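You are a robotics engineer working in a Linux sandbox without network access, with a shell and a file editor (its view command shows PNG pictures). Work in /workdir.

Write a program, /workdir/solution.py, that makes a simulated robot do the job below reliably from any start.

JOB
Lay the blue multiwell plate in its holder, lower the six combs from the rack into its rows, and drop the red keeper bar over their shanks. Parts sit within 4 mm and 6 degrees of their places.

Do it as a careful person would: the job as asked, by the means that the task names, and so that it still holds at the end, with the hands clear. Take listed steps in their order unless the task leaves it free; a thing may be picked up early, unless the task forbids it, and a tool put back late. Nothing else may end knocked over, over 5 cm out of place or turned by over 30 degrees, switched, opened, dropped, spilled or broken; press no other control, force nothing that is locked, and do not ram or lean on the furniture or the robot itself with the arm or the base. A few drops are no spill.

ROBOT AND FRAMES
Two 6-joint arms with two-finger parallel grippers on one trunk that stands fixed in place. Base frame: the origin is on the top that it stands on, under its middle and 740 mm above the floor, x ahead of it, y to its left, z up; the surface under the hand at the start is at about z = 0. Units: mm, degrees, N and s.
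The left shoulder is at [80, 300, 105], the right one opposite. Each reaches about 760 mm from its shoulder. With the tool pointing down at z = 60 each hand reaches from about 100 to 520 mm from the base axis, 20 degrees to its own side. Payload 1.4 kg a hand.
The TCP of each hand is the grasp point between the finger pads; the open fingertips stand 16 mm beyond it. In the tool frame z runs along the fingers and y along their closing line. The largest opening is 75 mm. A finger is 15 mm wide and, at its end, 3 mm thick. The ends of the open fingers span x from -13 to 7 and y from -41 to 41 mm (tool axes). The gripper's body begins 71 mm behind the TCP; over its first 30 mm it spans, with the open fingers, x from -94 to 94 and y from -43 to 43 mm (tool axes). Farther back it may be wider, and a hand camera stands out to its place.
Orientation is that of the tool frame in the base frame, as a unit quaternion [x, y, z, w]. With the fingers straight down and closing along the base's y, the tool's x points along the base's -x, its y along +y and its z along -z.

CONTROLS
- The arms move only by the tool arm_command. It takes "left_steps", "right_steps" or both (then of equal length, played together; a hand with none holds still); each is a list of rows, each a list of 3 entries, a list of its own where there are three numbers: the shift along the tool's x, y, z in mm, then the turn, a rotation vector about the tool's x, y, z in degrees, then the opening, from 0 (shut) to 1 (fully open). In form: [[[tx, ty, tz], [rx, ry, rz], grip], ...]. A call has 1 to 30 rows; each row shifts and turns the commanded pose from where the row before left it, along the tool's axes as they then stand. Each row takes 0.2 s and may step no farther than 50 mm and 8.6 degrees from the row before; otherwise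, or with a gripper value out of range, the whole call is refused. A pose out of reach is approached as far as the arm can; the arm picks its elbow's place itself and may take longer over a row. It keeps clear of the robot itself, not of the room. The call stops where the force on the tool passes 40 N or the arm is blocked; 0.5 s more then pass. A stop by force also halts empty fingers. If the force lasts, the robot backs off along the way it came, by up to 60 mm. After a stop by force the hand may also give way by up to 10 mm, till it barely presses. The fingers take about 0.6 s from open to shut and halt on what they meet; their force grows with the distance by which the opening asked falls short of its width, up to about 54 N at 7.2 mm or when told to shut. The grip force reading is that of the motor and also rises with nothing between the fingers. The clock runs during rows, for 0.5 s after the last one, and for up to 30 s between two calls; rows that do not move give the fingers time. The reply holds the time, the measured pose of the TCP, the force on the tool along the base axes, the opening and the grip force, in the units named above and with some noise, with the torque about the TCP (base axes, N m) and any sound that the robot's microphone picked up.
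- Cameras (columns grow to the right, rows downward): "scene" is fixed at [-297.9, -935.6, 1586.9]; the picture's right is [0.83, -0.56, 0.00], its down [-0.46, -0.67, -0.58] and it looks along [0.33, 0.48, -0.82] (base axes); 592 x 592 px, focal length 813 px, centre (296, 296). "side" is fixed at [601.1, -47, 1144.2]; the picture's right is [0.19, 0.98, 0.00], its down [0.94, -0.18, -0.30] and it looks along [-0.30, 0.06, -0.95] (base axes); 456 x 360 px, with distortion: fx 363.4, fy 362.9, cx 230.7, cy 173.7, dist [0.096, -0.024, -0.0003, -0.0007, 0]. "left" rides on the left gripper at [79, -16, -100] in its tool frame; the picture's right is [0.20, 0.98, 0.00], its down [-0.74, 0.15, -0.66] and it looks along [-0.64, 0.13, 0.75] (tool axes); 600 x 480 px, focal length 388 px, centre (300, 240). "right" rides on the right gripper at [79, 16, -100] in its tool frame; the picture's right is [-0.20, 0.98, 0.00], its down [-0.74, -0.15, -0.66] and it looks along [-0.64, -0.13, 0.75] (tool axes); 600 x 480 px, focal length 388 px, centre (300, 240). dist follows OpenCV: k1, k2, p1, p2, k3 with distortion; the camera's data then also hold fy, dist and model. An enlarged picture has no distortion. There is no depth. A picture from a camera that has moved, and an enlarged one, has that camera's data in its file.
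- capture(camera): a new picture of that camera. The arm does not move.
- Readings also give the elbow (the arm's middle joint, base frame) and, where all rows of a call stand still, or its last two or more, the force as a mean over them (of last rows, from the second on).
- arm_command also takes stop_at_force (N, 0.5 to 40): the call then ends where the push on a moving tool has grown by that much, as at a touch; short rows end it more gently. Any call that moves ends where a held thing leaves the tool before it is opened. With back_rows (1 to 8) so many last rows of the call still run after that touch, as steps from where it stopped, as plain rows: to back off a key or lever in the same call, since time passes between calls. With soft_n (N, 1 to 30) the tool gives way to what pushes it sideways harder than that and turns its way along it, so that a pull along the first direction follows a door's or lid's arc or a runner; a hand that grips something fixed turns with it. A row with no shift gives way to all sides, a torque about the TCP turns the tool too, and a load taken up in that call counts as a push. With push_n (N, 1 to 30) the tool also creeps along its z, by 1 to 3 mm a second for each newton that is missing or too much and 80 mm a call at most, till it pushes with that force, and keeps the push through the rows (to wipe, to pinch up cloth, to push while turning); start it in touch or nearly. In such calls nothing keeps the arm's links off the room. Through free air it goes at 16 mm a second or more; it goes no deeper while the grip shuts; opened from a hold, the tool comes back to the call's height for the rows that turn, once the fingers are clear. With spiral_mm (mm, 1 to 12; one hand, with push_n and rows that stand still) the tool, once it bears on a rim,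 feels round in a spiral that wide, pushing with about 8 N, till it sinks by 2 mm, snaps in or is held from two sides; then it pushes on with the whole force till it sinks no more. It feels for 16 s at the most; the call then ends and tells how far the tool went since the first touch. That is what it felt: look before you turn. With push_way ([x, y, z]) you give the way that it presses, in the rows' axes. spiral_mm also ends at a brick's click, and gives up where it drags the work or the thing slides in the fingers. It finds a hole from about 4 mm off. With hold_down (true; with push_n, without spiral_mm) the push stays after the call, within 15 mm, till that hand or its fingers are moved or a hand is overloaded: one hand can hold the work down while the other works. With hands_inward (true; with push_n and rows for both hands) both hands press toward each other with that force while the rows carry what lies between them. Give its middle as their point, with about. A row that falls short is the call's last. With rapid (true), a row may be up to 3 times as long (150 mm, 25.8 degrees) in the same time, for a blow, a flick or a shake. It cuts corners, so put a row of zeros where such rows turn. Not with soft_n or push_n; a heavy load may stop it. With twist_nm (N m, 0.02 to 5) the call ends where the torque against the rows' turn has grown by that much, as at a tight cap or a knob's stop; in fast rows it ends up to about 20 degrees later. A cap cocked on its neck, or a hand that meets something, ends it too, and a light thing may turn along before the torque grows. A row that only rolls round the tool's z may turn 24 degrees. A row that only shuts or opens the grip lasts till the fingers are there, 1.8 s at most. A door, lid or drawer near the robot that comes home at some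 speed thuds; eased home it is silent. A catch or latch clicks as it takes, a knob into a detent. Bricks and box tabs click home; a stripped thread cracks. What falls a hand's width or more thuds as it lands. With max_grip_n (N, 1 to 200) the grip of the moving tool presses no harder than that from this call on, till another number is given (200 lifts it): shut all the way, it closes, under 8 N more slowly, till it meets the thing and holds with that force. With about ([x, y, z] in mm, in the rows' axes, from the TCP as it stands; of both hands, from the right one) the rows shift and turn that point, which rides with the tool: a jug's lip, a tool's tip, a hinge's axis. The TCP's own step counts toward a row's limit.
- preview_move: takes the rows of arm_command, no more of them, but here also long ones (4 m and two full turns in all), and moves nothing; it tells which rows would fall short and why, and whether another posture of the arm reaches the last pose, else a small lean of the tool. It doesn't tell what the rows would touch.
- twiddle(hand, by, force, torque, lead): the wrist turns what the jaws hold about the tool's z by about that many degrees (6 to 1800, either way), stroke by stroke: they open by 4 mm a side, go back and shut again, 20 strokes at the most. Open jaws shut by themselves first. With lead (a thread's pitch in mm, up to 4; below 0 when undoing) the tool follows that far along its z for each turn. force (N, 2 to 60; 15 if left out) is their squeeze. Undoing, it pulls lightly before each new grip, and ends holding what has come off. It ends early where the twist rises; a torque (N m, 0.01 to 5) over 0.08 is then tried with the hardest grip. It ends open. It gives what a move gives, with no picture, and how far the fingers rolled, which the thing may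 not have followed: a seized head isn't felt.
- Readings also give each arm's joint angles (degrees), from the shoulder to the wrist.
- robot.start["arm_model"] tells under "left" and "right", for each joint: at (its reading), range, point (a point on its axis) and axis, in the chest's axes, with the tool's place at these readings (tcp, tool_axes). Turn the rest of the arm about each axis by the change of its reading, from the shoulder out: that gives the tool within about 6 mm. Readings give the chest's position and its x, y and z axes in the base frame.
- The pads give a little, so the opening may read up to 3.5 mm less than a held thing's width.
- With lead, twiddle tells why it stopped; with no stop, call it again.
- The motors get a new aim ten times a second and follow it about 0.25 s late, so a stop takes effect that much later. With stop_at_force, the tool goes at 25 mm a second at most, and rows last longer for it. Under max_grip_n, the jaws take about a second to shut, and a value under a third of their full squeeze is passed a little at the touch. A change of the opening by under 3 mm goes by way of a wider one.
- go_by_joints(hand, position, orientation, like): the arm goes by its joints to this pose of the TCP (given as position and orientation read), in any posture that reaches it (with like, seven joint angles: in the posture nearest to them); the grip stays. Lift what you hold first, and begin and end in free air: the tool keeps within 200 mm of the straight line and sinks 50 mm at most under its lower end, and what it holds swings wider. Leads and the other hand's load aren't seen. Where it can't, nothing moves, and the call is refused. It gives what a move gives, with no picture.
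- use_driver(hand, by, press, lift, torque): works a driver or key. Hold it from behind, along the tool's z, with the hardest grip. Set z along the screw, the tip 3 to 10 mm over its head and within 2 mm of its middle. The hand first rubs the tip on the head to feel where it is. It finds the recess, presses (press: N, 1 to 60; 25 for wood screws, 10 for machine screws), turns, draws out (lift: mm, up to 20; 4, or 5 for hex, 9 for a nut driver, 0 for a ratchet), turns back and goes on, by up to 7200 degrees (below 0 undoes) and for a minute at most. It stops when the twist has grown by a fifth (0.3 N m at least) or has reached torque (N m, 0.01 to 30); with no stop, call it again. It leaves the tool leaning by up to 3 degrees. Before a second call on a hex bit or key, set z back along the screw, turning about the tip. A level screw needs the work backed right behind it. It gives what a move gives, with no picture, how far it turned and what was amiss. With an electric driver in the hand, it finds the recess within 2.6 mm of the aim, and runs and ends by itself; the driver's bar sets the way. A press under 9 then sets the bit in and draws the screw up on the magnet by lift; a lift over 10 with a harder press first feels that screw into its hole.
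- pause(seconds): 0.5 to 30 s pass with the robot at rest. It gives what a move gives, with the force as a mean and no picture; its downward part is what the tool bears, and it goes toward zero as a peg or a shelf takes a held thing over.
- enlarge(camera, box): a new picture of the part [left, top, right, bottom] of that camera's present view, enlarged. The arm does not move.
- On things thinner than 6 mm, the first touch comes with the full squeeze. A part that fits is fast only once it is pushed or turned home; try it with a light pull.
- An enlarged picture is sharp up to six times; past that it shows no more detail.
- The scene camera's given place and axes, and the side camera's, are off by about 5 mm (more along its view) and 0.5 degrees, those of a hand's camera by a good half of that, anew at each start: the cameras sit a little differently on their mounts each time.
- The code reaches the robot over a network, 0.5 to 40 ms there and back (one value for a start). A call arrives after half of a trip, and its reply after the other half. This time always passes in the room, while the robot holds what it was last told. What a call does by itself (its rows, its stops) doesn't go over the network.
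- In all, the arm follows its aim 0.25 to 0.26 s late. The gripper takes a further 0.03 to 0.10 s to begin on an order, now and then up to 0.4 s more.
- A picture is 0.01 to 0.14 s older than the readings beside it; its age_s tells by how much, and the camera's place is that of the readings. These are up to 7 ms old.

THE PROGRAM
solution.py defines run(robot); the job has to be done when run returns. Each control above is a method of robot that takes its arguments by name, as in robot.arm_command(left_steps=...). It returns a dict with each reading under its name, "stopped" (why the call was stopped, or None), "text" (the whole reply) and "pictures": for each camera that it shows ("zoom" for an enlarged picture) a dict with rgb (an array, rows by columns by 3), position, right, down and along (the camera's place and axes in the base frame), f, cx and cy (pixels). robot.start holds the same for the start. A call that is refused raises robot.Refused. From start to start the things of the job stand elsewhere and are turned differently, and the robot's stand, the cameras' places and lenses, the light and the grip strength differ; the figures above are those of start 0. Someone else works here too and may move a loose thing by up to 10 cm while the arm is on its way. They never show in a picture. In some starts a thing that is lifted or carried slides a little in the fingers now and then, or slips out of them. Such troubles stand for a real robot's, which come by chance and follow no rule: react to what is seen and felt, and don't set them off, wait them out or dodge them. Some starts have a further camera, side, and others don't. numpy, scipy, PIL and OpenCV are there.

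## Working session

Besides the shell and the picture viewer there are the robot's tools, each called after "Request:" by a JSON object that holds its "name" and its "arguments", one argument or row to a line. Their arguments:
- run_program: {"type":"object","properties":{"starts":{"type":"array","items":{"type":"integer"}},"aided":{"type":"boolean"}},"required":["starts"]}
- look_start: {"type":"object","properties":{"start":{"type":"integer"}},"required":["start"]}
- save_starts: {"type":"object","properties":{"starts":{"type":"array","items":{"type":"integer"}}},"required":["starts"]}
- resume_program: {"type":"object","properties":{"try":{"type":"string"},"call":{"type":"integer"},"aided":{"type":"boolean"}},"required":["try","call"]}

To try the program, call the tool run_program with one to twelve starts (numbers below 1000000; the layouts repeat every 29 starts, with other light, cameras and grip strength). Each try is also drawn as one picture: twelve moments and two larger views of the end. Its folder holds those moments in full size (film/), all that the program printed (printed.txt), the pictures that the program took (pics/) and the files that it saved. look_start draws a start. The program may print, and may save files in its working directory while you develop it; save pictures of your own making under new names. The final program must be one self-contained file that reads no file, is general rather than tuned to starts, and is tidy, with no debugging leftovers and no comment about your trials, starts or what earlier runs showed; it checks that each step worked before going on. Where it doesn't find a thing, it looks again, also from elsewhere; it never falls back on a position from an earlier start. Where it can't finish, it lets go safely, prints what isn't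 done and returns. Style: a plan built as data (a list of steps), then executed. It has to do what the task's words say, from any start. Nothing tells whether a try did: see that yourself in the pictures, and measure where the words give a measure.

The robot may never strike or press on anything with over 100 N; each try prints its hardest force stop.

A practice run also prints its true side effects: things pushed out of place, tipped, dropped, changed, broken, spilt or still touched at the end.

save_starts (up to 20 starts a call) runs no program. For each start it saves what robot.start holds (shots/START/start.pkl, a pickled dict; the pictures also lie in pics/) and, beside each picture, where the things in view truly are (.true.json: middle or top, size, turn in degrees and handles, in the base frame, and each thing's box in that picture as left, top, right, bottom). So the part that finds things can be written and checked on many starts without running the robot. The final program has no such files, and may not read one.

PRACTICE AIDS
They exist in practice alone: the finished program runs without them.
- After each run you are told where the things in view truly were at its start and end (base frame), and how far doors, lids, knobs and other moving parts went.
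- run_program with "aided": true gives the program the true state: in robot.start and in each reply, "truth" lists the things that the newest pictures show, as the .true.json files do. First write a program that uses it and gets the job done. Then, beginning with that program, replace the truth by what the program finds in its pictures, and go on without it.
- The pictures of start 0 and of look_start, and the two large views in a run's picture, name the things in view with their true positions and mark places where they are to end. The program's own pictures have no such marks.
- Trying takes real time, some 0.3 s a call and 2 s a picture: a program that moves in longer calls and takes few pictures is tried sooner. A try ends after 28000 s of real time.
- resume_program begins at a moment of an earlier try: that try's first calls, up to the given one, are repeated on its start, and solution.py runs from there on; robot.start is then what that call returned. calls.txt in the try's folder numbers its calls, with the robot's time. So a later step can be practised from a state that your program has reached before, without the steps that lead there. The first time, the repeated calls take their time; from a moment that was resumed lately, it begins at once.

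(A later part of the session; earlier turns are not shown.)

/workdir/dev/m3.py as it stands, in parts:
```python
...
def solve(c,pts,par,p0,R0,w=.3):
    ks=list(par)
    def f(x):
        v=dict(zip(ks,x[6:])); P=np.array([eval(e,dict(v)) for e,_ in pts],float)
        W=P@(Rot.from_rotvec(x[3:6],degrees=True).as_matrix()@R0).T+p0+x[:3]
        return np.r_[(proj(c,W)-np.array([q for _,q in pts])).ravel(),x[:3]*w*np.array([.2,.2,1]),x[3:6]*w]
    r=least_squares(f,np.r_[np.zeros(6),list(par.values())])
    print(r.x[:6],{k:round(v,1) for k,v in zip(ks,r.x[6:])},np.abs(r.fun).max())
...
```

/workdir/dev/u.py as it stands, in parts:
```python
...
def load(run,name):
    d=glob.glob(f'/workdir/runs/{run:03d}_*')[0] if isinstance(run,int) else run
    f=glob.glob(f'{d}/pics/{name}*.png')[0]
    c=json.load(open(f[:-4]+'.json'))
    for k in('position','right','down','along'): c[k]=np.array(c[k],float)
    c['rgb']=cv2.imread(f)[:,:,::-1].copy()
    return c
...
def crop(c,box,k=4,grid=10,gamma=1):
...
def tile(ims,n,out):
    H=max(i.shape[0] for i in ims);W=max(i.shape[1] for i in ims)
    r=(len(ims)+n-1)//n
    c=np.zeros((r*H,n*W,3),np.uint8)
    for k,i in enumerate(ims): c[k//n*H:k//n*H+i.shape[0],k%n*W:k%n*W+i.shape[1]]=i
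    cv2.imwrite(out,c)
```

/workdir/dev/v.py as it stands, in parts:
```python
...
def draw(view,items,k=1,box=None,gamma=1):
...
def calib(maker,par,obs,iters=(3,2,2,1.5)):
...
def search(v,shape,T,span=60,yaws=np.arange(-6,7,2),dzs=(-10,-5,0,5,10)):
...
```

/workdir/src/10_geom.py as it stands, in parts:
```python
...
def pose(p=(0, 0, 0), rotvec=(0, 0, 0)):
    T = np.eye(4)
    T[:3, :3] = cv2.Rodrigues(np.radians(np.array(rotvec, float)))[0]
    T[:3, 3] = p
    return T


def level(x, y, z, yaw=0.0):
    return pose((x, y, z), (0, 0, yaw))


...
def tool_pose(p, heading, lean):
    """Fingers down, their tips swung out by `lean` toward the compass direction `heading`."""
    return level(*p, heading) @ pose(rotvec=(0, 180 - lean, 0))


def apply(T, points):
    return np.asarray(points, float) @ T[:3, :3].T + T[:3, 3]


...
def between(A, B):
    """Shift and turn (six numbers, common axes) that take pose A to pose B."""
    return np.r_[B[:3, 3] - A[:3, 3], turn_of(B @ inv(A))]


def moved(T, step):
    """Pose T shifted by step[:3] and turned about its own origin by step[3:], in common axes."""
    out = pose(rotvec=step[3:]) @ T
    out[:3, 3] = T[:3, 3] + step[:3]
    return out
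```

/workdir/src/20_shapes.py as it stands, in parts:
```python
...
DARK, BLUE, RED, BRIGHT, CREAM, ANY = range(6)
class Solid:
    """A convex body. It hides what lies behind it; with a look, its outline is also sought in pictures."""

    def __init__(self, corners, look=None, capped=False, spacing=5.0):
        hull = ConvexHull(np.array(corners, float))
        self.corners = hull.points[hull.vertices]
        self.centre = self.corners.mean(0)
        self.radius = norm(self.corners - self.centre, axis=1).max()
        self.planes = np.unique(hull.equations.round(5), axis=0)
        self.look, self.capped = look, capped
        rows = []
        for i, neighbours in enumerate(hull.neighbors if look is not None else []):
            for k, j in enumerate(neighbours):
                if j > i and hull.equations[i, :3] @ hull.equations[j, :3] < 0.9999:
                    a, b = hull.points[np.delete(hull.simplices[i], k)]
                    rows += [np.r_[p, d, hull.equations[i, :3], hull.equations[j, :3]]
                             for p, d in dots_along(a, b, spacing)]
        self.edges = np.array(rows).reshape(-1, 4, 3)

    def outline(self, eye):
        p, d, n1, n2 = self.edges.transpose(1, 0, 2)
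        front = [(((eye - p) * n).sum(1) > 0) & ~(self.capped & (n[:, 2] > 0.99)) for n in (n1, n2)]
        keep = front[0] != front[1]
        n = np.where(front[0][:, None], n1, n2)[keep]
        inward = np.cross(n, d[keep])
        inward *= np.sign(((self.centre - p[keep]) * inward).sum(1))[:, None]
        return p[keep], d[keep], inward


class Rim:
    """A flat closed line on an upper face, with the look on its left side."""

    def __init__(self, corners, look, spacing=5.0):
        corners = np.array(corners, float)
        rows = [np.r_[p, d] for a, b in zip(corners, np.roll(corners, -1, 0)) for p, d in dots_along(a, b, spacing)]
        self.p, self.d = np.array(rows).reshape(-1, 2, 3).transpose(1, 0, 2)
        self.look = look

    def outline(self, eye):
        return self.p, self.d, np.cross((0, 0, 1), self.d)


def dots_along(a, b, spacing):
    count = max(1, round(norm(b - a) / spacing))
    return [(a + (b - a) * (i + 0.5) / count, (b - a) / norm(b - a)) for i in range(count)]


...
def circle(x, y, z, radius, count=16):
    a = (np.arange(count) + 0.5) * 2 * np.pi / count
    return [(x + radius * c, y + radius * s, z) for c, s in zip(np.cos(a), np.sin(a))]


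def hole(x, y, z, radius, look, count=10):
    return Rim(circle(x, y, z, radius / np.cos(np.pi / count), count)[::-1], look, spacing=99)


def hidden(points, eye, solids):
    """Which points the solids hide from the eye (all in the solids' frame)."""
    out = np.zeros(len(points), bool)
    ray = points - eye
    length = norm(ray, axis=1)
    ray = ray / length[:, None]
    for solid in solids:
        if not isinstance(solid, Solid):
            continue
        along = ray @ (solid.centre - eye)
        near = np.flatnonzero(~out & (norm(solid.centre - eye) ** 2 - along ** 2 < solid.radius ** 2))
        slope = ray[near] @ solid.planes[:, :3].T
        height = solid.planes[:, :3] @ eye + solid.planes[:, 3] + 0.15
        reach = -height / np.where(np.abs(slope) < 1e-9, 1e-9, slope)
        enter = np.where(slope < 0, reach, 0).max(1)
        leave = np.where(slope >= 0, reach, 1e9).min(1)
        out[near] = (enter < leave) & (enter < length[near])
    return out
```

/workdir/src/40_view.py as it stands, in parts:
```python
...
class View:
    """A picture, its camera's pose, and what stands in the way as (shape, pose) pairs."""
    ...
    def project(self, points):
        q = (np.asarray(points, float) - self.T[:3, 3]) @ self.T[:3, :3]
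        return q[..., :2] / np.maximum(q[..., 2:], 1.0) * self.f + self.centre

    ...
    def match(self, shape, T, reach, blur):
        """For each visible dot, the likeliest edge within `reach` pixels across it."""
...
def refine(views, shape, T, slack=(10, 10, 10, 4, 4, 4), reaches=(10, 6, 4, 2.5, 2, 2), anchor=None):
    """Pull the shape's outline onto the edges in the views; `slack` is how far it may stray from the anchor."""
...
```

View /workdir/v/a.png

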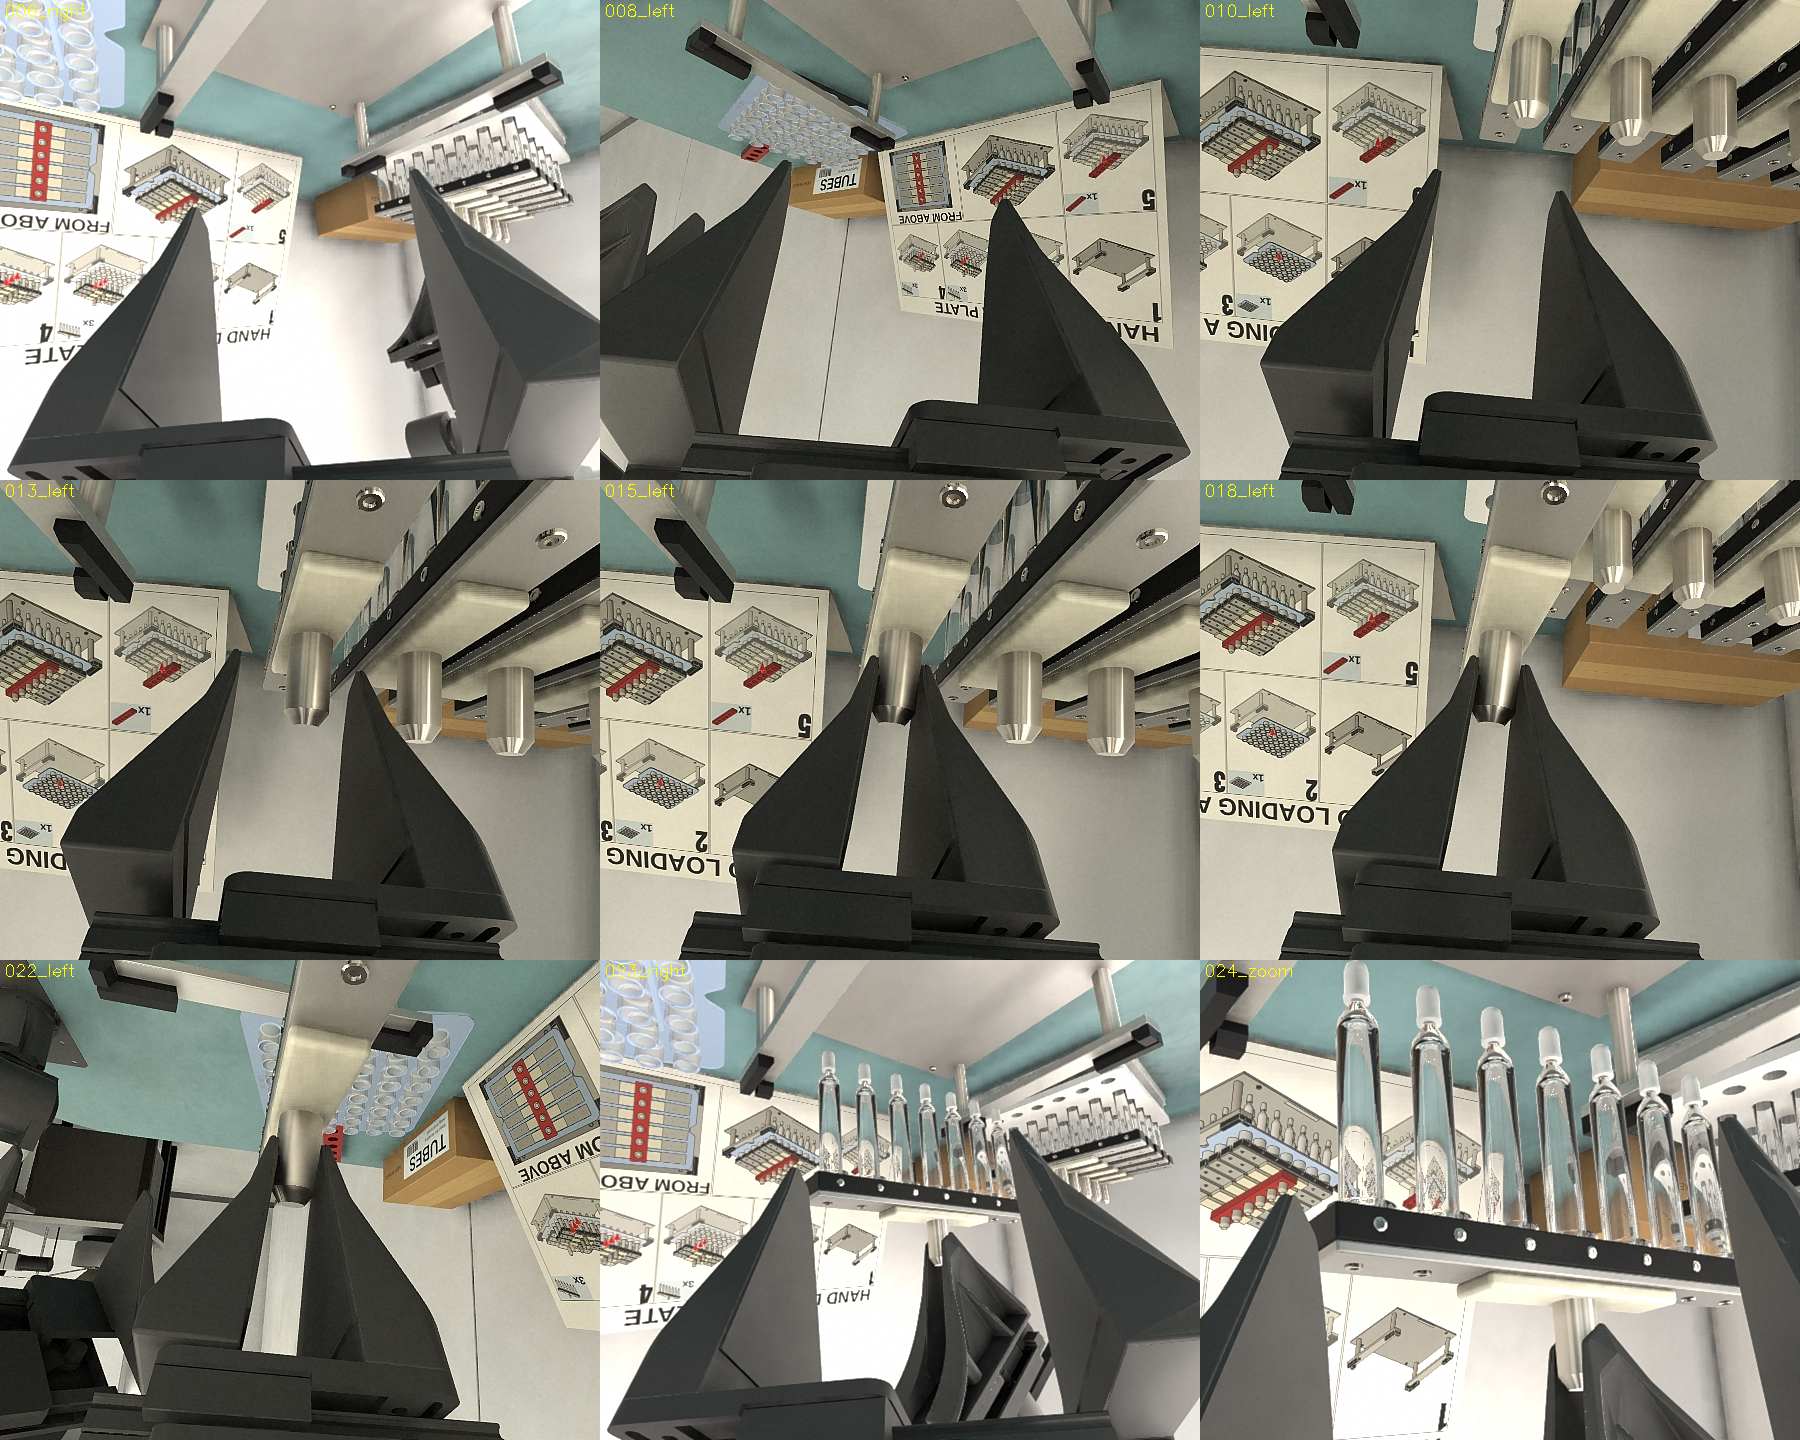

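View /workdir/v/b.png

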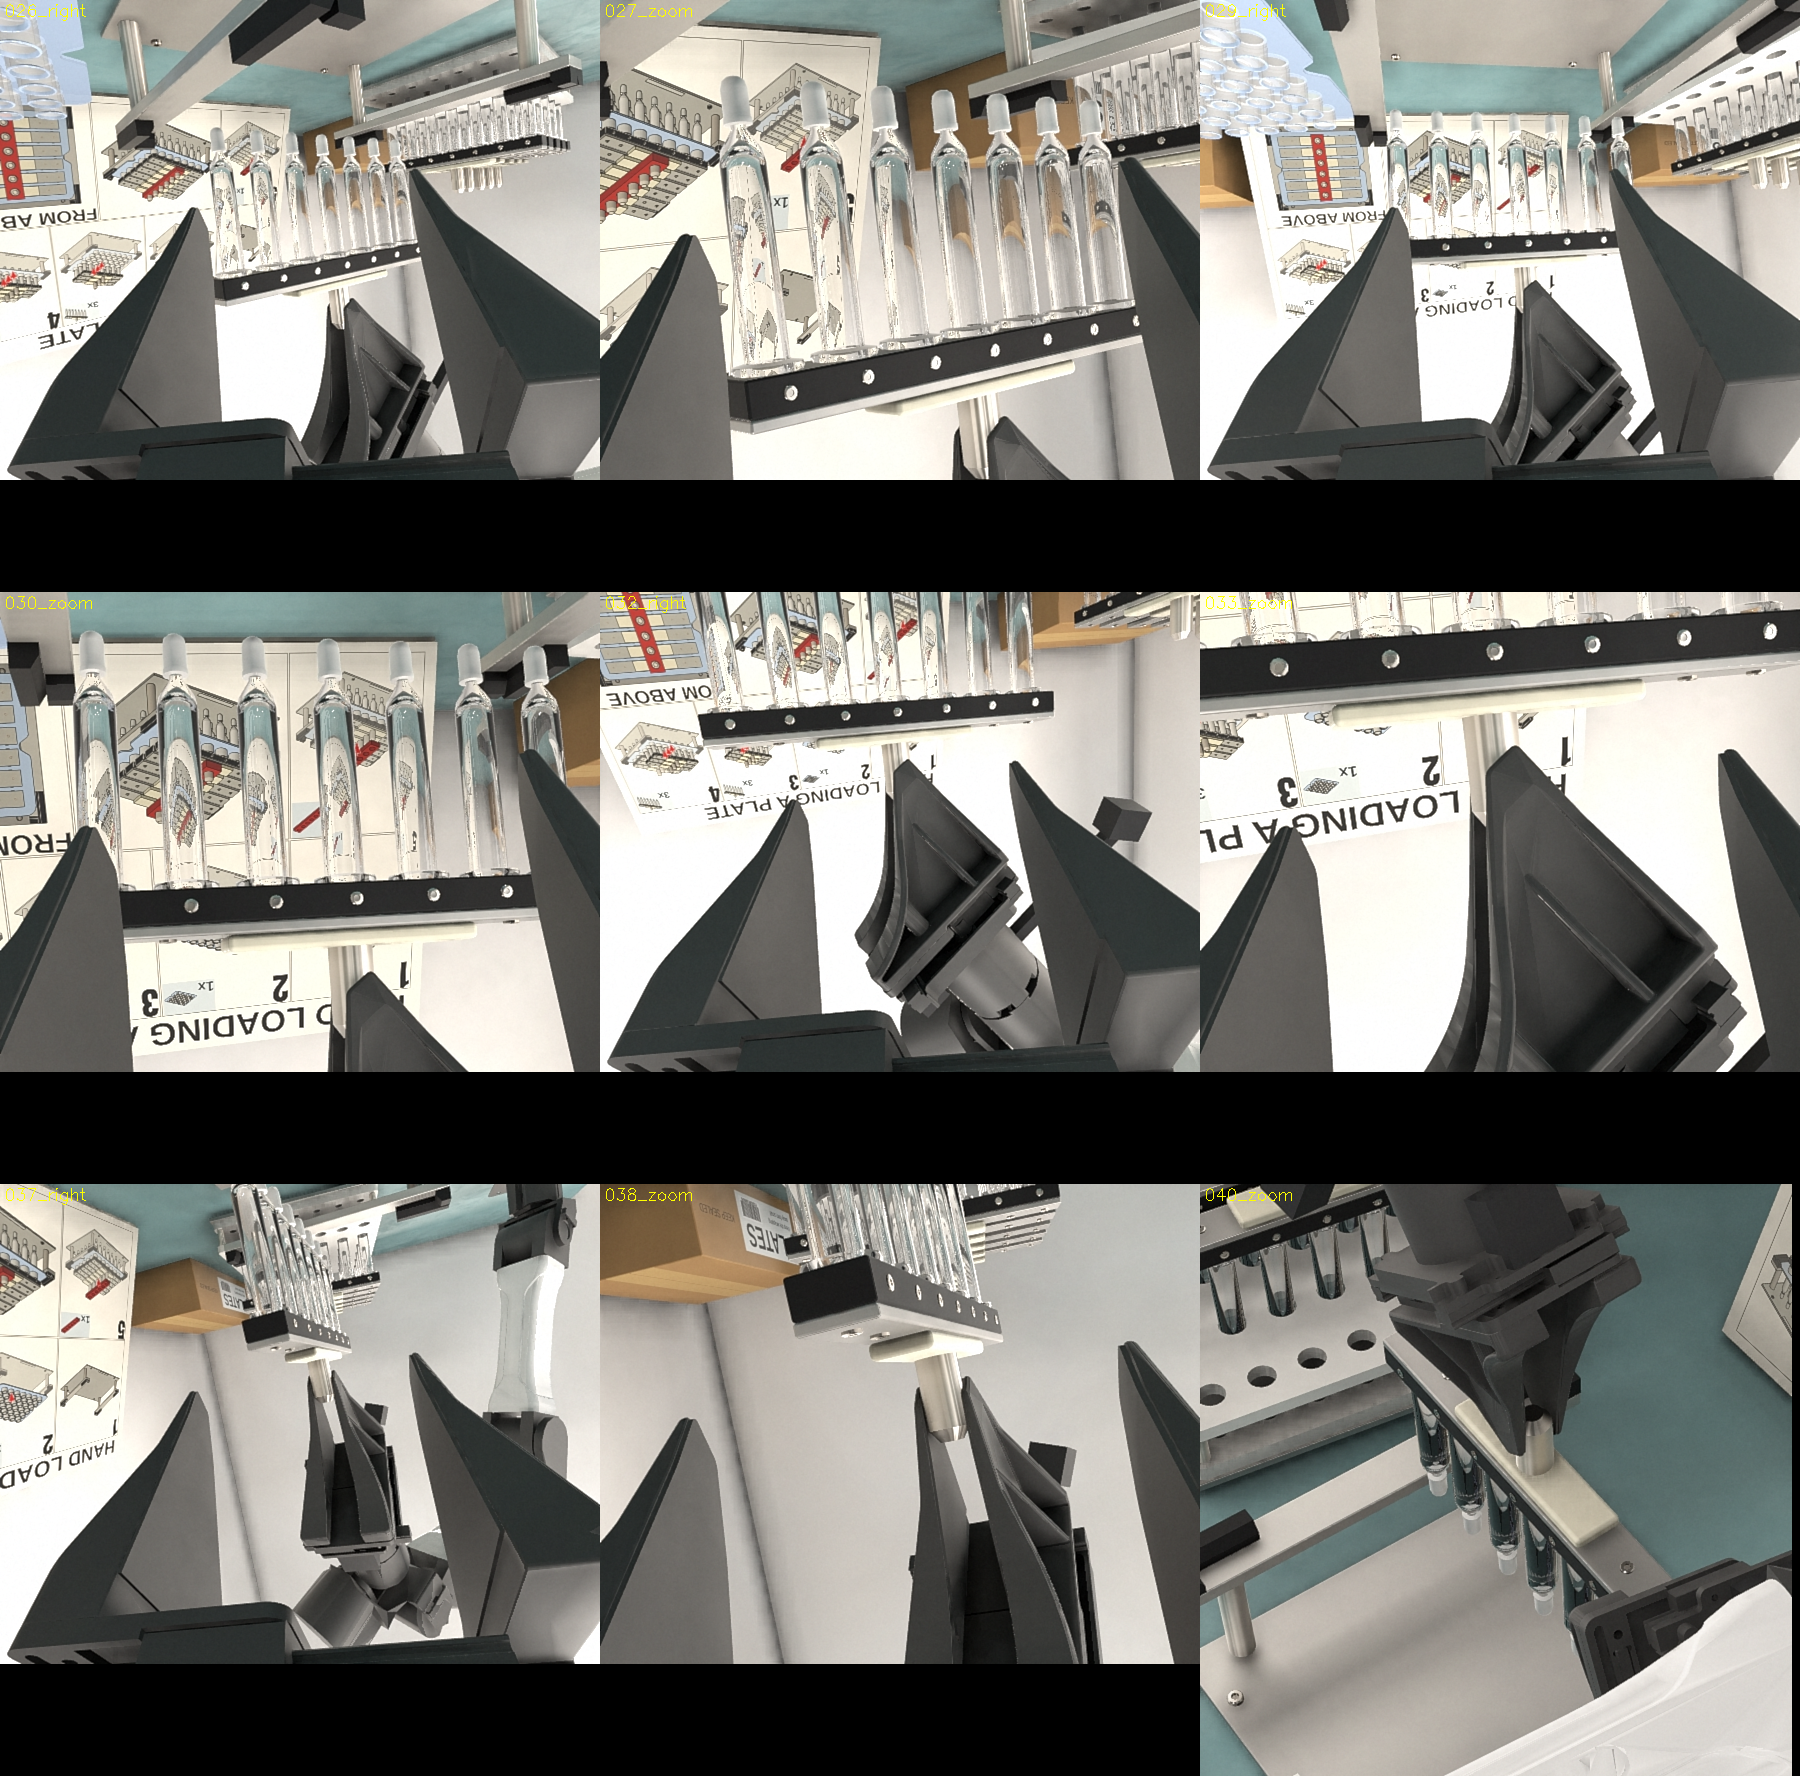

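```bash
cd /workdir; python3 - <<'E'
s=open('src/20_shapes.py').read()
a=s.index('class Rim:'); b=s.index('def dots_along')
s=s[:a]+'''class Rim:
    """A flat closed line on a face; seen from outside, the look lies on its left."""

    def __init__(self, corners, look, facing=(0, 0, 1), spacing=5.0):
        corners = np.array(corners, float)
        rows = [np.r_[p, d] for a, b in zip(corners, np.roll(corners, -1, 0)) for p, d in dots_along(a, b, spacing)]
        self.p, self.d = np.array(rows).reshape(-1, 2, 3).transpose(1, 0, 2)
        self.look, self.facing = look, np.array(facing, float)

    def outline(self, eye):
        ray = eye - self.p
        keep = ray @ self.facing > 0.2 * norm(ray, axis=1)
        return self.p[keep], self.d[keep], np.cross(self.facing, self.d[keep])


'''+s[b:]
a=s.index('def hole('); b=s.index('def hidden')
s=s[:a]+'''def hole(centre, radius, look, facing=(0, 0, 1), count=10):
    """A round opening or spot in a face that has the given look."""
    across = np.cross(facing, (1, 0, 0))
    ring = np.array(circle(0, 0, 0, radius / np.cos(np.pi / count), count))[::-1]
    return Rim(np.array(centre) + ring[:, :1] * (1, 0, 0) + ring[:, 1:2] * across, look, facing, spacing=99)


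'''+s[b:]
open('src/20_shapes.py','w').write(s)
E
cat > dev/m4.py <<'E'
from v import *
def bundle(views,par,prior=1e-3):
    ks=list(par)
    def f(x):
        v=dict(zip(ks,x[:len(ks)])); out=[]
        for i,(vw,T,pts) in enumerate(views):
            s=x[len(ks)+6*i:][:6]
            P=np.array([eval(e,dict(v)) for e,_ in pts],float)
            out+=[(vw.project(apply(moved(T,s),P))-np.array([q for _,q in pts])).ravel(),s*.02]
        return np.concatenate(out+[(x[:len(ks)]-np.array(list(par.values())))*prior])
    r=least_squares(f,np.r_[list(par.values()),np.zeros(6*len(views))],loss='soft_l1')
    print({k:round(float(v),1) for k,v in zip(ks,r.x)},np.abs(r.fun).max())
    return [moved(T,r.x[len(ks)+6*i:][:6]) for i,(vw,T,pts) in enumerate(views)]
T=level(319,-36,96,-89)
def scr(l,i0=3): return [(f'({i0-i}*p,-12.3,d)',q) for i,q in enumerate(l)]
def tip(l,i0=3): return [(f'({i0-i}*p,0,0)',q) for i,q in enumerate(l)]
V=[(View(load(5,'024')),T,scr([(181,263),(260,275),(330,284),(392,292),(447,300),(496,307)])+tip([(156,2),(228,26),(291,47),(348,66),(401,84),(448,101),(490,115)])+[('(99,-12,c)',(134,238)),('(99,-12,b)',(137,274)),('(0,0,146)',(378,427)),('(0,0,bt)',(378,337)),('(s1,0,a+1)',(155,308)),('(s2,0,a+1)',(213,314))]),
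(View(load(5,'027')),T,scr([(191,392),(268,377),(336,363),(395,351),(447,339),(494,329),(536,320)])+tip([(133,77),(214,82),(283,86),(343,90),(398,94),(445,97),(488,100)])+[('(99,-12,c)',(151,380)),('(99,-12,b)',(152,423)),('(99,-12,a)',(153,433))]),
(View(load(5,'030')),T,scr([(192,313),(276,310),(357,306),(433,302),(507,298)],2)+tip([(91,39),(174,41),(252,44),(329,47),(400,50),(468,52),(534,55)])),
(View(load(5,'032')),T,scr([(130,131),(190,127),(245,123),(297,120),(346,117),(392,113),(435,110)])+[('(99,-12,c)',(101,121)),('(-99,-12,c)',(452,99)),('(-99,-12,b)',(453,119))]),
(View(load(5,'038')),T,scr([(290,99),(319,112),(342,122),(360,130),(375,137),(388,142)])+[('(99,-12,c)',(267,69)),('(99,12,c)',(184,91)),('(99,-12,b)',(278,119)),('(99,12,b)',(193,139)),('(-99,-12,a)',(403,157)),('(0,0,146)',(349,255)),('(bx,-by,bt)',(324,160)),('(bx,by,bt)',(272,173)),('(s1,0,a+1)',(251,149)),('(s2,0,a+1)',(280,153))]),
(View(load(4,'043')),level(365,203,8,-9),[('(-99,12,a)',(64,299)),('(-99,-12,a)',(87,341)),('(-99,-12,b)',(88.5,347)),('(-99,-12,c)',(93,369.5)),('(99,12,a)',(564,125)),
('(-s1,0,a+1)',(102.5,306.5)),('(-s2,0,a+1)',(166,284.5)),('(s1,0,a+1)',(551,149.5)),('(s2,0,a+1)',(492,170)),('(0,0,146)',(320.5,149.3)),
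('(-3*p,-12.3,d)',(127.5,348.3)),('(-2*p,-12.3,d)',(201.5,321.5)),('(p,-12.3,d)',(419.3,244.5)),('(2*p,-12.3,d)',(490,219.5)),('(3*p,-12.3,d)',(560,195)),
('(0,0,bt)',(329,218)),('(bx,by,bt)',(431.5,160.5)),('(bx,-by,bt)',(454,196)),('(bx,-by,a)',(454.5,206)),('(0,0,ch)',(323,161.5))])]
Ts=bundle(V,dict(p=28,d=96,c=90,b=102,a=105,bt=110,s1=88,s2=64,bx=45,by=10,ch=138))
for U in Ts[:5]: print(between(T,U))
pickle.dump(Ts,open('dev/combT.pkl','wb'))
E
python3 dev/m4.py
```

```text
{'p': 28.5, 'd': 98.7, 'c': 92.5, 'b': 105.1, 'a': 108.4, 'bt': 112.9, 's1': 88.2, 's2': 64.4, 'bx': 44.7, 'by': 9.8, 'ch': 140.5} 9.500726611807067
[-7.   11.62  5.45  4.48 -0.16  1.42]
[-5.08 10.89  2.92  3.61 -0.09  1.75]
[-6.57  7.18 -3.76  3.65  0.96  0.63]
[13.78  9.18  1.49  4.11 -8.92  1.28]
[ 4.62 17.14 18.78  6.51 -0.74  0.19]
```

```bash
cd /workdir; cat >> dev/v.py <<'E'
def toolT(r,h):
    T=np.eye(4); T[:3,:3]=Rotation.from_quat(r[h+'_orientation']).as_matrix(); T[:3,3]=r[h+'_position']; return T
def bundle(views,par,prior=1e-3,pw=.02):
    ks=list(par)
    def f(x):
        v=dict(zip(ks,x[:len(ks)])); out=[]
        for i,(vw,T,pts) in enumerate(views):
            s=x[len(ks)+6*i:][:6]
            P=np.array([eval(e,dict(v)) for e,_ in pts],float)
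            out+=[(vw.project(apply(moved(T,s),P))-np.array([q for _,q in pts])).ravel(),s*pw]
        return np.concatenate(out+[(x[:len(ks)]-np.array(list(par.values())))*prior])
    r=least_squares(f,np.r_[list(par.values()),np.zeros(6*len(views))],loss='soft_l1')
    print({k:round(float(v),1) for k,v in zip(ks,r.x)},np.abs(r.fun).max())
    return [moved(T,r.x[len(ks)+6*i:][:6]) for i,(vw,T,pts) in enumerate(views)]
E
cat > dev/m5.py <<'E'
from v import *
# mean picture of the open fingers over all starts, tip pixels and triangulated tips
for h in('left','right'):
    out=[]
    for s in sorted(int(d) for d in os.listdir('shots') if os.path.exists(f'shots/{d}/start.pkl')):
        st=pickle.load(open(f'shots/{s}/start.pkl','rb')); v=View(st['pictures'][h]); T=toolT(st,h)
        M=inv(T)@v.T
        if s<3: print(h,s,v.f,v.size,v.centre,M[:3,3],M[:3,2],v.project(apply(T,[(0,-39,16),(0,39,16),(0,0,0)])).ravel())
        out.append(v.f)
    print(set(out))
log=pickle.load(open(glob.glob('runs/005*/log.pkl')[0],'rb'))
print([ (i,list(r['pictures'])) for i,r in enumerate(log) if r['pictures']][:3], log[4].keys())
tile([crop(load(5,'006'),(140,180,240,300),5,gamma=.6),crop(load(5,'006'),(390,150,490,270),5,gamma=.6),crop(load(5,'033'),(250,130,400,310),10/3,gamma=.6)],3,'v/a.png')
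E
sed -i 's/None,fx=k,fy=k,interpolation=cv2.INTER_CUBIC)\n    im=(255/XX/' dev/u.py; python3 dev/m5.py
```

```text
left 0 387.7 [600 480] [299.5 239.5] [ 78.87 -16.06 -99.98] [-0.64  0.13  0.76] [188.99 178.88 400.32 215.03 298.5  225.36]
left 1 387.7 [600 480] [299.5 239.5] [  79.37  -15.54 -100.11] [-0.64  0.13  0.75] [187.99 178.52 399.01 214.36 297.17 224.83]
left 2 387.7 [600 480] [299.5 239.5] [ 77.73 -15.85 -99.9 ] [-0.64  0.13  0.75] [188.59 175.45 401.19 212.07 298.77 222.12]
{387.7}
right 0 387.7 [600 480] [299.5 239.5] [  78.92   15.81 -101.1 ] [-0.64 -0.13  0.76] [200.07 213.19 410.18 177.1  301.38 223.2 ]
right 1 387.7 [600 480] [299.5 239.5] [  78.92   16.21 -101.14] [-0.64 -0.13  0.75] [199.25 211.91 409.25 175.87 300.38 221.95]
right 2 387.7 [600 480] [299.5 239.5] [  79.28   17.07 -101.37] [-0.64 -0.14  0.76] [198.16 213.88 407.17 178.03 298.61 223.97]
{387.7}
[(4, ['right']), (6, ['left']), (8, ['left'])] dict_keys(['stopped', 'text', 'taken', 'pictures'])
```

View /workdir/v/a.png

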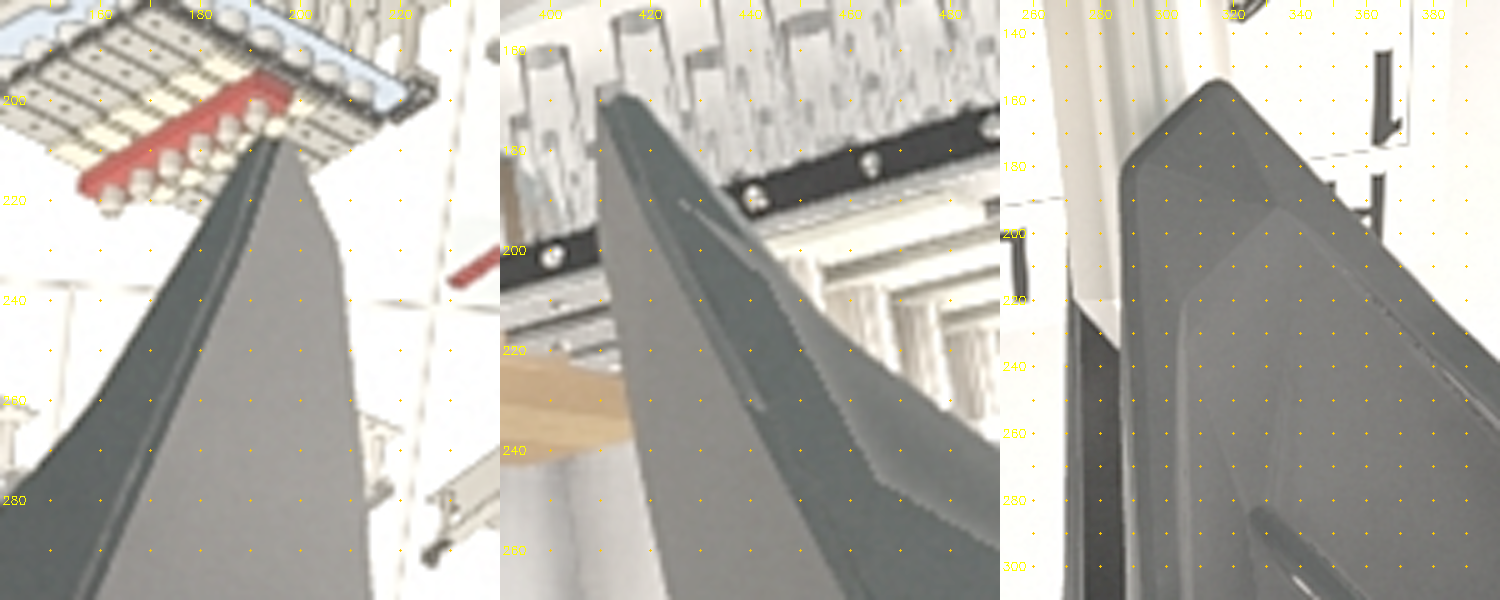

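```bash
cd /workdir; python3 - <<'E'
s=open('src/20_shapes.py').read()
s=s.replace('''    def __init__(self, corners, look=None, capped=False, spacing=5.0):''','''    def __init__(self, corners, look=None, capped=False, joined=(), spacing=5.0):''')
s=s.replace('''                if j > i and hull.equations[i, :3] @ hull.equations[j, :3] < 0.9999:
                    a, b = hull.points[np.delete(hull.simplices[i], k)]
                    rows += [np.r_[p, d, hull.equations[i, :3], hull.equations[j, :3]]
                             for p, d in dots_along(a, b, spacing)]
''','''                n1, n2 = hull.equations[[i, j], :3]
                a, b = hull.points[np.delete(hull.simplices[i], k)]
                if j > i and n1 @ n2 < 0.9999 and not (a[2] == b[2] and a[2] in joined):
                    rows += [np.r_[p, d, n1, n2] for p, d in dots_along(a, b, spacing)]
''')
s=s.replace('''its outline is also sought in pictures."""''','''its outline is also sought in pictures.

    A capped body has another one lying on its top face; at the `joined` heights it goes on without an edge.
    """''')
open('src/20_shapes.py','w').write(s)
E
cat > dev/c3.py <<'E'
from v import *
GAP=[75]
def fingers(gap,a0=4,b0=-8,t0=2,a1=8,b1=-26,t1=7,a2=14,b2=-55,t2=26,z1=-10,z2=-50,u1=5,u2=12):
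    out=[]
    for s in(-1,1):
        sec=[[(x,s*(gap/2+y),z) for x,y in((a,0),(b,0),(a,t),(b,u))] for z,a,b,t,u in((16,a0,b0,t0,t0),(z1,a1,b1,t1,u1),(z2,a2,b2,t2,u2))]
        out+=[Solid(sec[0]+sec[1],DARK,joined=(z1,),spacing=2),Solid(sec[1]+sec[2],DARK,joined=(z1,z2),spacing=3)]
    return out
class Gapped(list): pass
obs=[]
for run,n,h,gap in((5,'006','right',75),(4,'019','right',75),(4,'024','right',75),(4,'036','right',0),(4,'039','right',22),(5,'008','left',75),(5,'010','left',40.9),(5,'018','left',15.2),(4,'007','left',75)):
    v=View(load(run,n)); st=pickle.load(open('shots/1/start.pkl','rb')); M=inv(toolT(st,h))@View(st['pictures'][h]).T
    v.T=M; obs.append([v,np.eye(4),gap,h])
Ts=pickle.load(open('dev/combT.pkl','rb'))
G=tool_pose((3,0,134),0,35)
ext=[[View(load(5,'033')),Ts[3]@G,15.2,'x'],[View(load(5,'032')),Ts[3]@G,15.2,'x'],[View(load(5,'038')),Ts[4]@G,15.2,'y']]
par=dict(a0=4,b0=-8,t0=2,a1=8,b1=-26,t1=7,a2=14,b2=-55,t2=26,u1=5,u2=12)
ks=list(par)
P={'left':np.zeros(6),'right':np.zeros(6)}
from scipy.spatial import cKDTree
for reach in(20,14,10,8,6,4,3,3,2):
    rows=[];es=[];ws=[]
    for v,_,gap,h in obs:
        T=moved(np.eye(4),P[h]); sh=fingers(gap,**par)
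        p,t,n,s=v.match(sh,T,reach,2. if reach>5 else 1.); px=v.project(apply(T,p)); e=((t-px)*n).sum(1)
        J=np.zeros((len(p),len(ks)+12)); eye=apply(inv(T),v.T[:3,3])
        for i,k in enumerate(ks):
            q=np.vstack([z.outline(eye)[0] for z in fingers(gap,**{**par,k:par[k]+.02})]); dd,j=cKDTree(q).query(p); q=np.where(dd[:,None]<.1,q[j],p)
            J[:,i]=((v.project(apply(T,q))-px)*n).sum(1)/.02
        for i in range(6): J[:,len(ks)+6*(h=='right')+i]=((v.project(apply(moved(T,np.eye(6)[i]*.01),p))-px)*n).sum(1)/.01
        rows.append(J);es.append(e);ws.append(s/(1+(e/(.5*reach))**2)**2*.2)
    J=np.vstack(rows);e=np.concatenate(es);w=np.concatenate(ws)
    pr=np.r_[np.ones(len(ks))*.02,np.tile([.3,.3,.3,10,10,10],2)]
    d=np.linalg.solve(J.T@(J*w[:,None])+np.diag(pr),J.T@(w*e)-pr*np.r_[np.zeros(len(ks)),P['left'],P['right']])
    for k,x in zip(ks,d): par[k]+=float(np.clip(x,-4,4))
    P['left']+=d[-12:-6];P['right']+=d[-6:]
print({k:round(v,1) for k,v in par.items()},P)
ims=[draw(v,[(fingers(gap,**par),moved(np.eye(4),P[h]))]) for v,_,gap,h in (obs[1],obs[3],obs[6])]
for v,T,gap,h in ext:
    sh=fingers(gap,**par); T=search(v,sh,T,span=30,yaws=(0,),dzs=(0,)); f=refine([v],sh,T); ims.append(draw(v,[(sh,f.T)]))
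tile(ims,3,'v/a.png')
E
python3 dev/c3.py
```

```text
{'a0': 6.3, 'b0': -5.1, 't0': 2.8, 'a1': 6.4, 'b1': -25.6, 't1': 7.3, 'a2': 8.1, 'b2': -47.0, 't2': 22.4, 'u1': 5.0, 'u2': 12.0} {'left': array([ 1.14, -0.52,  0.05,  0.03, -0.07,  0.21]), 'right': array([-1.13,  0.49, -3.97,  0.03,  0.07, -0.09])}
```

View /workdir/v/a.png

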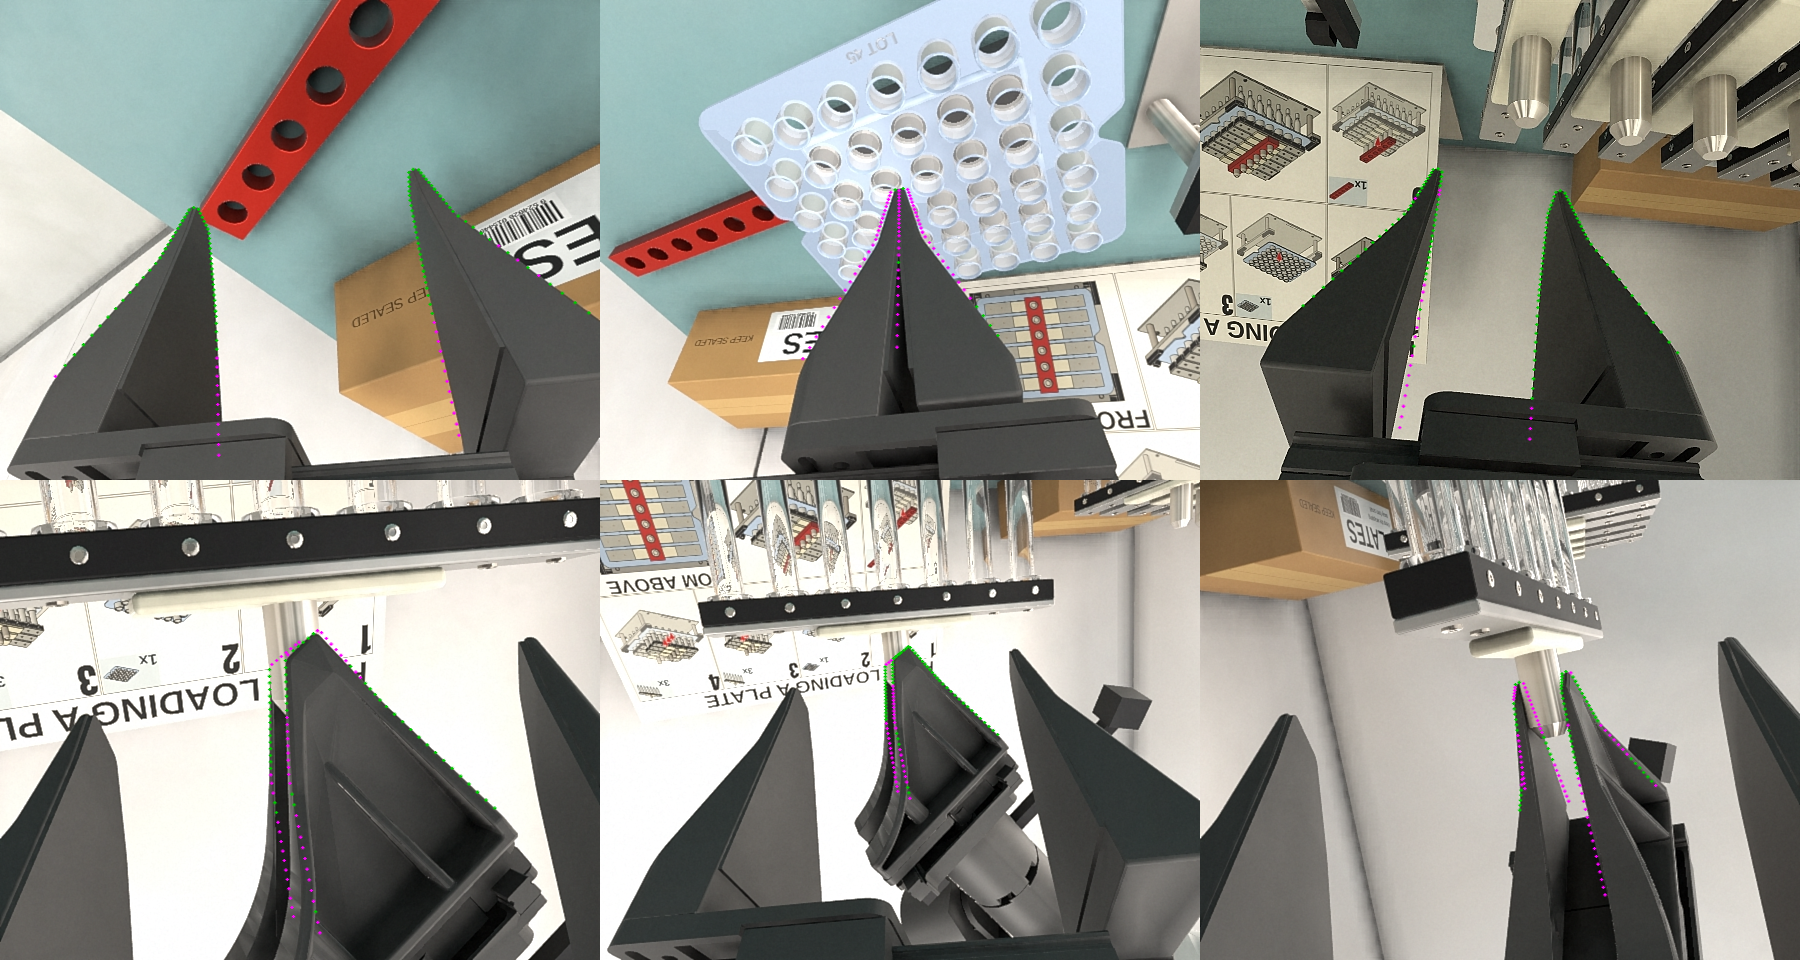

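```bash
cd /workdir; cat > dev/c4.py <<'E'
from v import *
def fingers(gap,a0=6.3,b0=-5.1,t0=2.8,a1=6.4,b1=-25.6,t1=7.3,a2=8.1,b2=-47,t2=22.4,z1=-10,z2=-50,u1=5,u2=12,g1=0,g2=0):
    out=[]
    for s in(-1,1):
        sec=[[(x,s*(gap/2+y),z) for x,y in((a,g),(b,g),(a,t),(b,u))] for z,a,b,t,u,g in((16,a0,b0,t0,t0,0),(z1,a1,b1,t1,u1,g1),(z2,a2,b2,t2,u2,g2))]
        out+=[Solid(sec[0]+sec[1],DARK,joined=(z1,),spacing=2),Solid(sec[1]+sec[2],DARK,joined=(z1,z2),spacing=3)]
    return out
sh=fingers(75)
for h in('left','right'):
    out=[]
    for s in sorted(int(d) for d in os.listdir('shots') if os.path.exists(f'shots/{d}/start.pkl')):
        st=pickle.load(open(f'shots/{s}/start.pkl','rb')); v=View(st['pictures'][h]); T=toolT(st,h); v.T=inv(T)@v.T
        f=refine([v],sh,np.eye(4),slack=(4,4,4,.4,.4,.4),reaches=(16,12,8,5,3,2,2))
        out.append(np.r_[between(np.eye(4),f.T),f.share,v.T[:3,3]])
    out=np.array(out); print(h); print(out[:8]); print(np.median(out,0),out.std(0))
E
python3 dev/c4.py
cat > dev/c5.py <<'E'
from v import *
def comb(hy=12,a=108.3,b=105,c=92.5,bx=44.7,by=10,bt=113,r=7.7,rt=4.3,ch=140,top=146,p=28.45,d=98.7,rs=2.2,tr=3.5,th=14,t1=2.5,br=6.7,b0=27,s1=88.2,s2=64.4,ts=3):
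    out=[Solid(box(-99,99,-hy,hy,c,b),DARK,capped=True),Solid(box(-99,99,-hy,hy,b,a),ANY),Solid(box(-bx,bx,-by,by,a,bt),CREAM),
      Solid(circle(0,0,bt,r)+circle(0,0,ch,r)+circle(0,0,top,rt),ANY,spacing=3),Rim(circle(0,0,top,rt,10),ANY)]
    for i in range(-3,4):
        out+=[hole((i*p,s*(hy+.4),d),rs,DARK,(0,s,0),8) for s in(-1,1)]
        out+=[Solid(circle(i*p,0,0,1.5,12)+circle(i*p,0,t1,tr,12)+circle(i*p,0,th,tr,12),ANY,joined=(th,),spacing=4),Solid(circle(i*p,0,b0,br,12)+circle(i*p,0,85,br,12),ANY,joined=(b0,85),spacing=10)]
    out+=[Rim(circle(x,0,a+.5,ts,8),ANY) for x in(-s1,-s2,s1,s2)]
    return out
Ts=pickle.load(open('dev/combT.pkl','rb'))
sh=comb()
obs=[[View(load(r,n)),T] for (r,n),T in zip(((5,'024'),(5,'027'),(5,'030'),(5,'032'),(5,'038'),(4,'043')),Ts)]
obs+=[[View(load(5,'033')),Ts[3]],[View(load(5,'037')),Ts[4]]]
R=[level(x,y,81,-9)@pose(rotvec=(-t,0,0))@pose((0,0,-73)) for x,y,t in((365,203,2),(371,244,2),(377,283,0),(384,327,2),(390,369,2),(396,411,2))]
for run,n,k in((5,'013',0),(5,'013',1),(5,'015',1),(4,'008',1),(4,'008',2),(4,'007',3),(4,'004',4),(4,'010',2)):
    v=View(load(run,n)); T=search(v,sh[:5],R[k],span=40,yaws=(0,2,4),dzs=(-8,-4,0,4)); T=refine([v],sh[:5],T).T; obs.append([v,T])
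par=calib(comb,dict(hy=12,a=108.3,b=105,c=92.5,bx=44.7,by=10,bt=113,r=7.7,rt=4.3,ch=140,top=146,p=28.45,rs=2.2,tr=3.5,br=6.7,s1=88.2,s2=64.4,ts=3,d=98.7),obs,(4,3,3,2,2,2))
sh=comb(**par)
tile([draw(v,[(sh,T)])[:480] for v,T in [obs[i] for i in(0,2,4,8,11,13)]],3,'v/a.png')
E
python3 dev/c5.py | sed 's/np.float64//g' | tail -3
```

```text
left
[[   2.41    2.84   -1.09    0.02    0.06   -0.03    0.64   78.87  -16.06  -99.98]
 [   0.92   -0.57    0.2     0.05    0.07   -0.      0.61   79.37  -15.54 -100.11]
 [   2.94   -0.07   -3.33   -0.03    0.14    0.02    0.64   77.73  -15.85  -99.9 ]
 [   0.52   -0.75    0.06    0.01   -0.      0.06    0.55   77.83  -16.05  -99.96]
 [   2.41    0.06   -1.96   -0.02    0.13    0.04    0.7    78.55  -17.35 -100.11]
 [  -3.91    0.3    -1.89   -0.27    0.06    0.17    0.67   78.8   -15.5  -100.28]
 [  -4.54    1.86    1.73    0.03    0.01    0.01    0.73   78.23  -15.95 -100.14]
 [  -1.9     1.03   -2.68   -0.12    0.05    0.08    0.6    77.67  -15.76 -100.11]]
[  -0.31    0.18   -0.7    -0.03    0.06    0.04    0.66   78.41  -16.05 -100.11] [2.88 1.93 2.85 0.11 0.05 0.06 0.1  0.66 0.58 0.29]
right
[[  -2.57   -1.19   -1.17    0.19    0.11   -0.13    0.77   78.92   15.81 -101.1 ]
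 [  -1.1     0.52   -3.99    0.02    0.07    0.      0.79   78.92   16.21 -101.14]
 [   4.77    3.95   -7.52    0.08    0.19   -0.07    0.92   79.28   17.07 -101.37]
 [  -3.13    1.42    0.4     0.03    0.16   -0.04    0.81   79.13   16.91 -100.73]
 [   0.93   -3.6    -4.97    0.08    0.16   -0.06    0.67   78.52   16.61 -101.15]
 [  -1.26   -0.76   -4.61   -0.      0.12   -0.02    0.77   79.06   15.65 -100.93]
 [   0.2     1.58    1.76   -0.08    0.23   -0.01    0.8    79.36   16.75 -101.03]
 [  -4.21   -1.11    1.33    0.13    0.05   -0.1     0.77   79.02   16.71 -101.15]]
[  -1.18   -0.01   -2.1     0.05    0.12   -0.04    0.78   78.81   16.51 -101.1 ] [2.03 2.24 2.81 0.09 0.05 0.06 0.1  0.32 0.5  0.2 ]
{'hy': 11.95, 'a': 108.41, 'b': 105.0, 'c': 92.97, 'bx': 44.55, 'by': 10.3, 'bt': 113.75, 'r': 7.91, 'rt': 4.43, 'ch': 141.46, 'top': 146.3, 'p': 28.43, 'rs': 2.34, 'tr': 4.1, 'br': 6.76, 's1': 88.57, 's2': 64.46, 'ts': 3.02, 'd': 98.6} [(0.73), (0.62), (0.68), (0.83), (0.47), (0.68), (0.78), (0.77), (0.67), (0.66), (0.59), (0.48), (0.68), (0.59), (0.64), (0.81)]
{'hy': 11.95, 'a': 108.4, 'b': 104.98, 'c': 92.97, 'bx': 44.54, 'by': 10.3, 'bt': 113.89, 'r': 7.92, 'rt': 4.43, 'ch': 141.59, 'top': 146.4, 'p': 28.43, 'rs': 2.34, 'tr': 4.16, 'br': 6.77, 's1': 88.59, 's2': 64.48, 'ts': 3.02, 'd': 98.59} [(0.75), (0.62), (0.69), (0.83), (0.64), (0.69), (0.79), (0.78), (0.68), (0.66), (0.64), (0.47), (0.67), (0.61), (0.64), (0.82)]
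sd {'hy': 0.04, 'a': 0.19, 'b': 0.19, 'c': 0.18, 'bx': 0.18, 'by': 0.08, 'bt': 0.21, 'r': 0.04, 'rt': 0.1, 'ch': 0.32, 'top': 0.25, 'p': 0.03, 'rs': 0.03, 'tr': 0.06, 'br': 0.04, 's1': 0.21, 's2': 0.16, 'ts': 0.09, 'd': 0.18}
```

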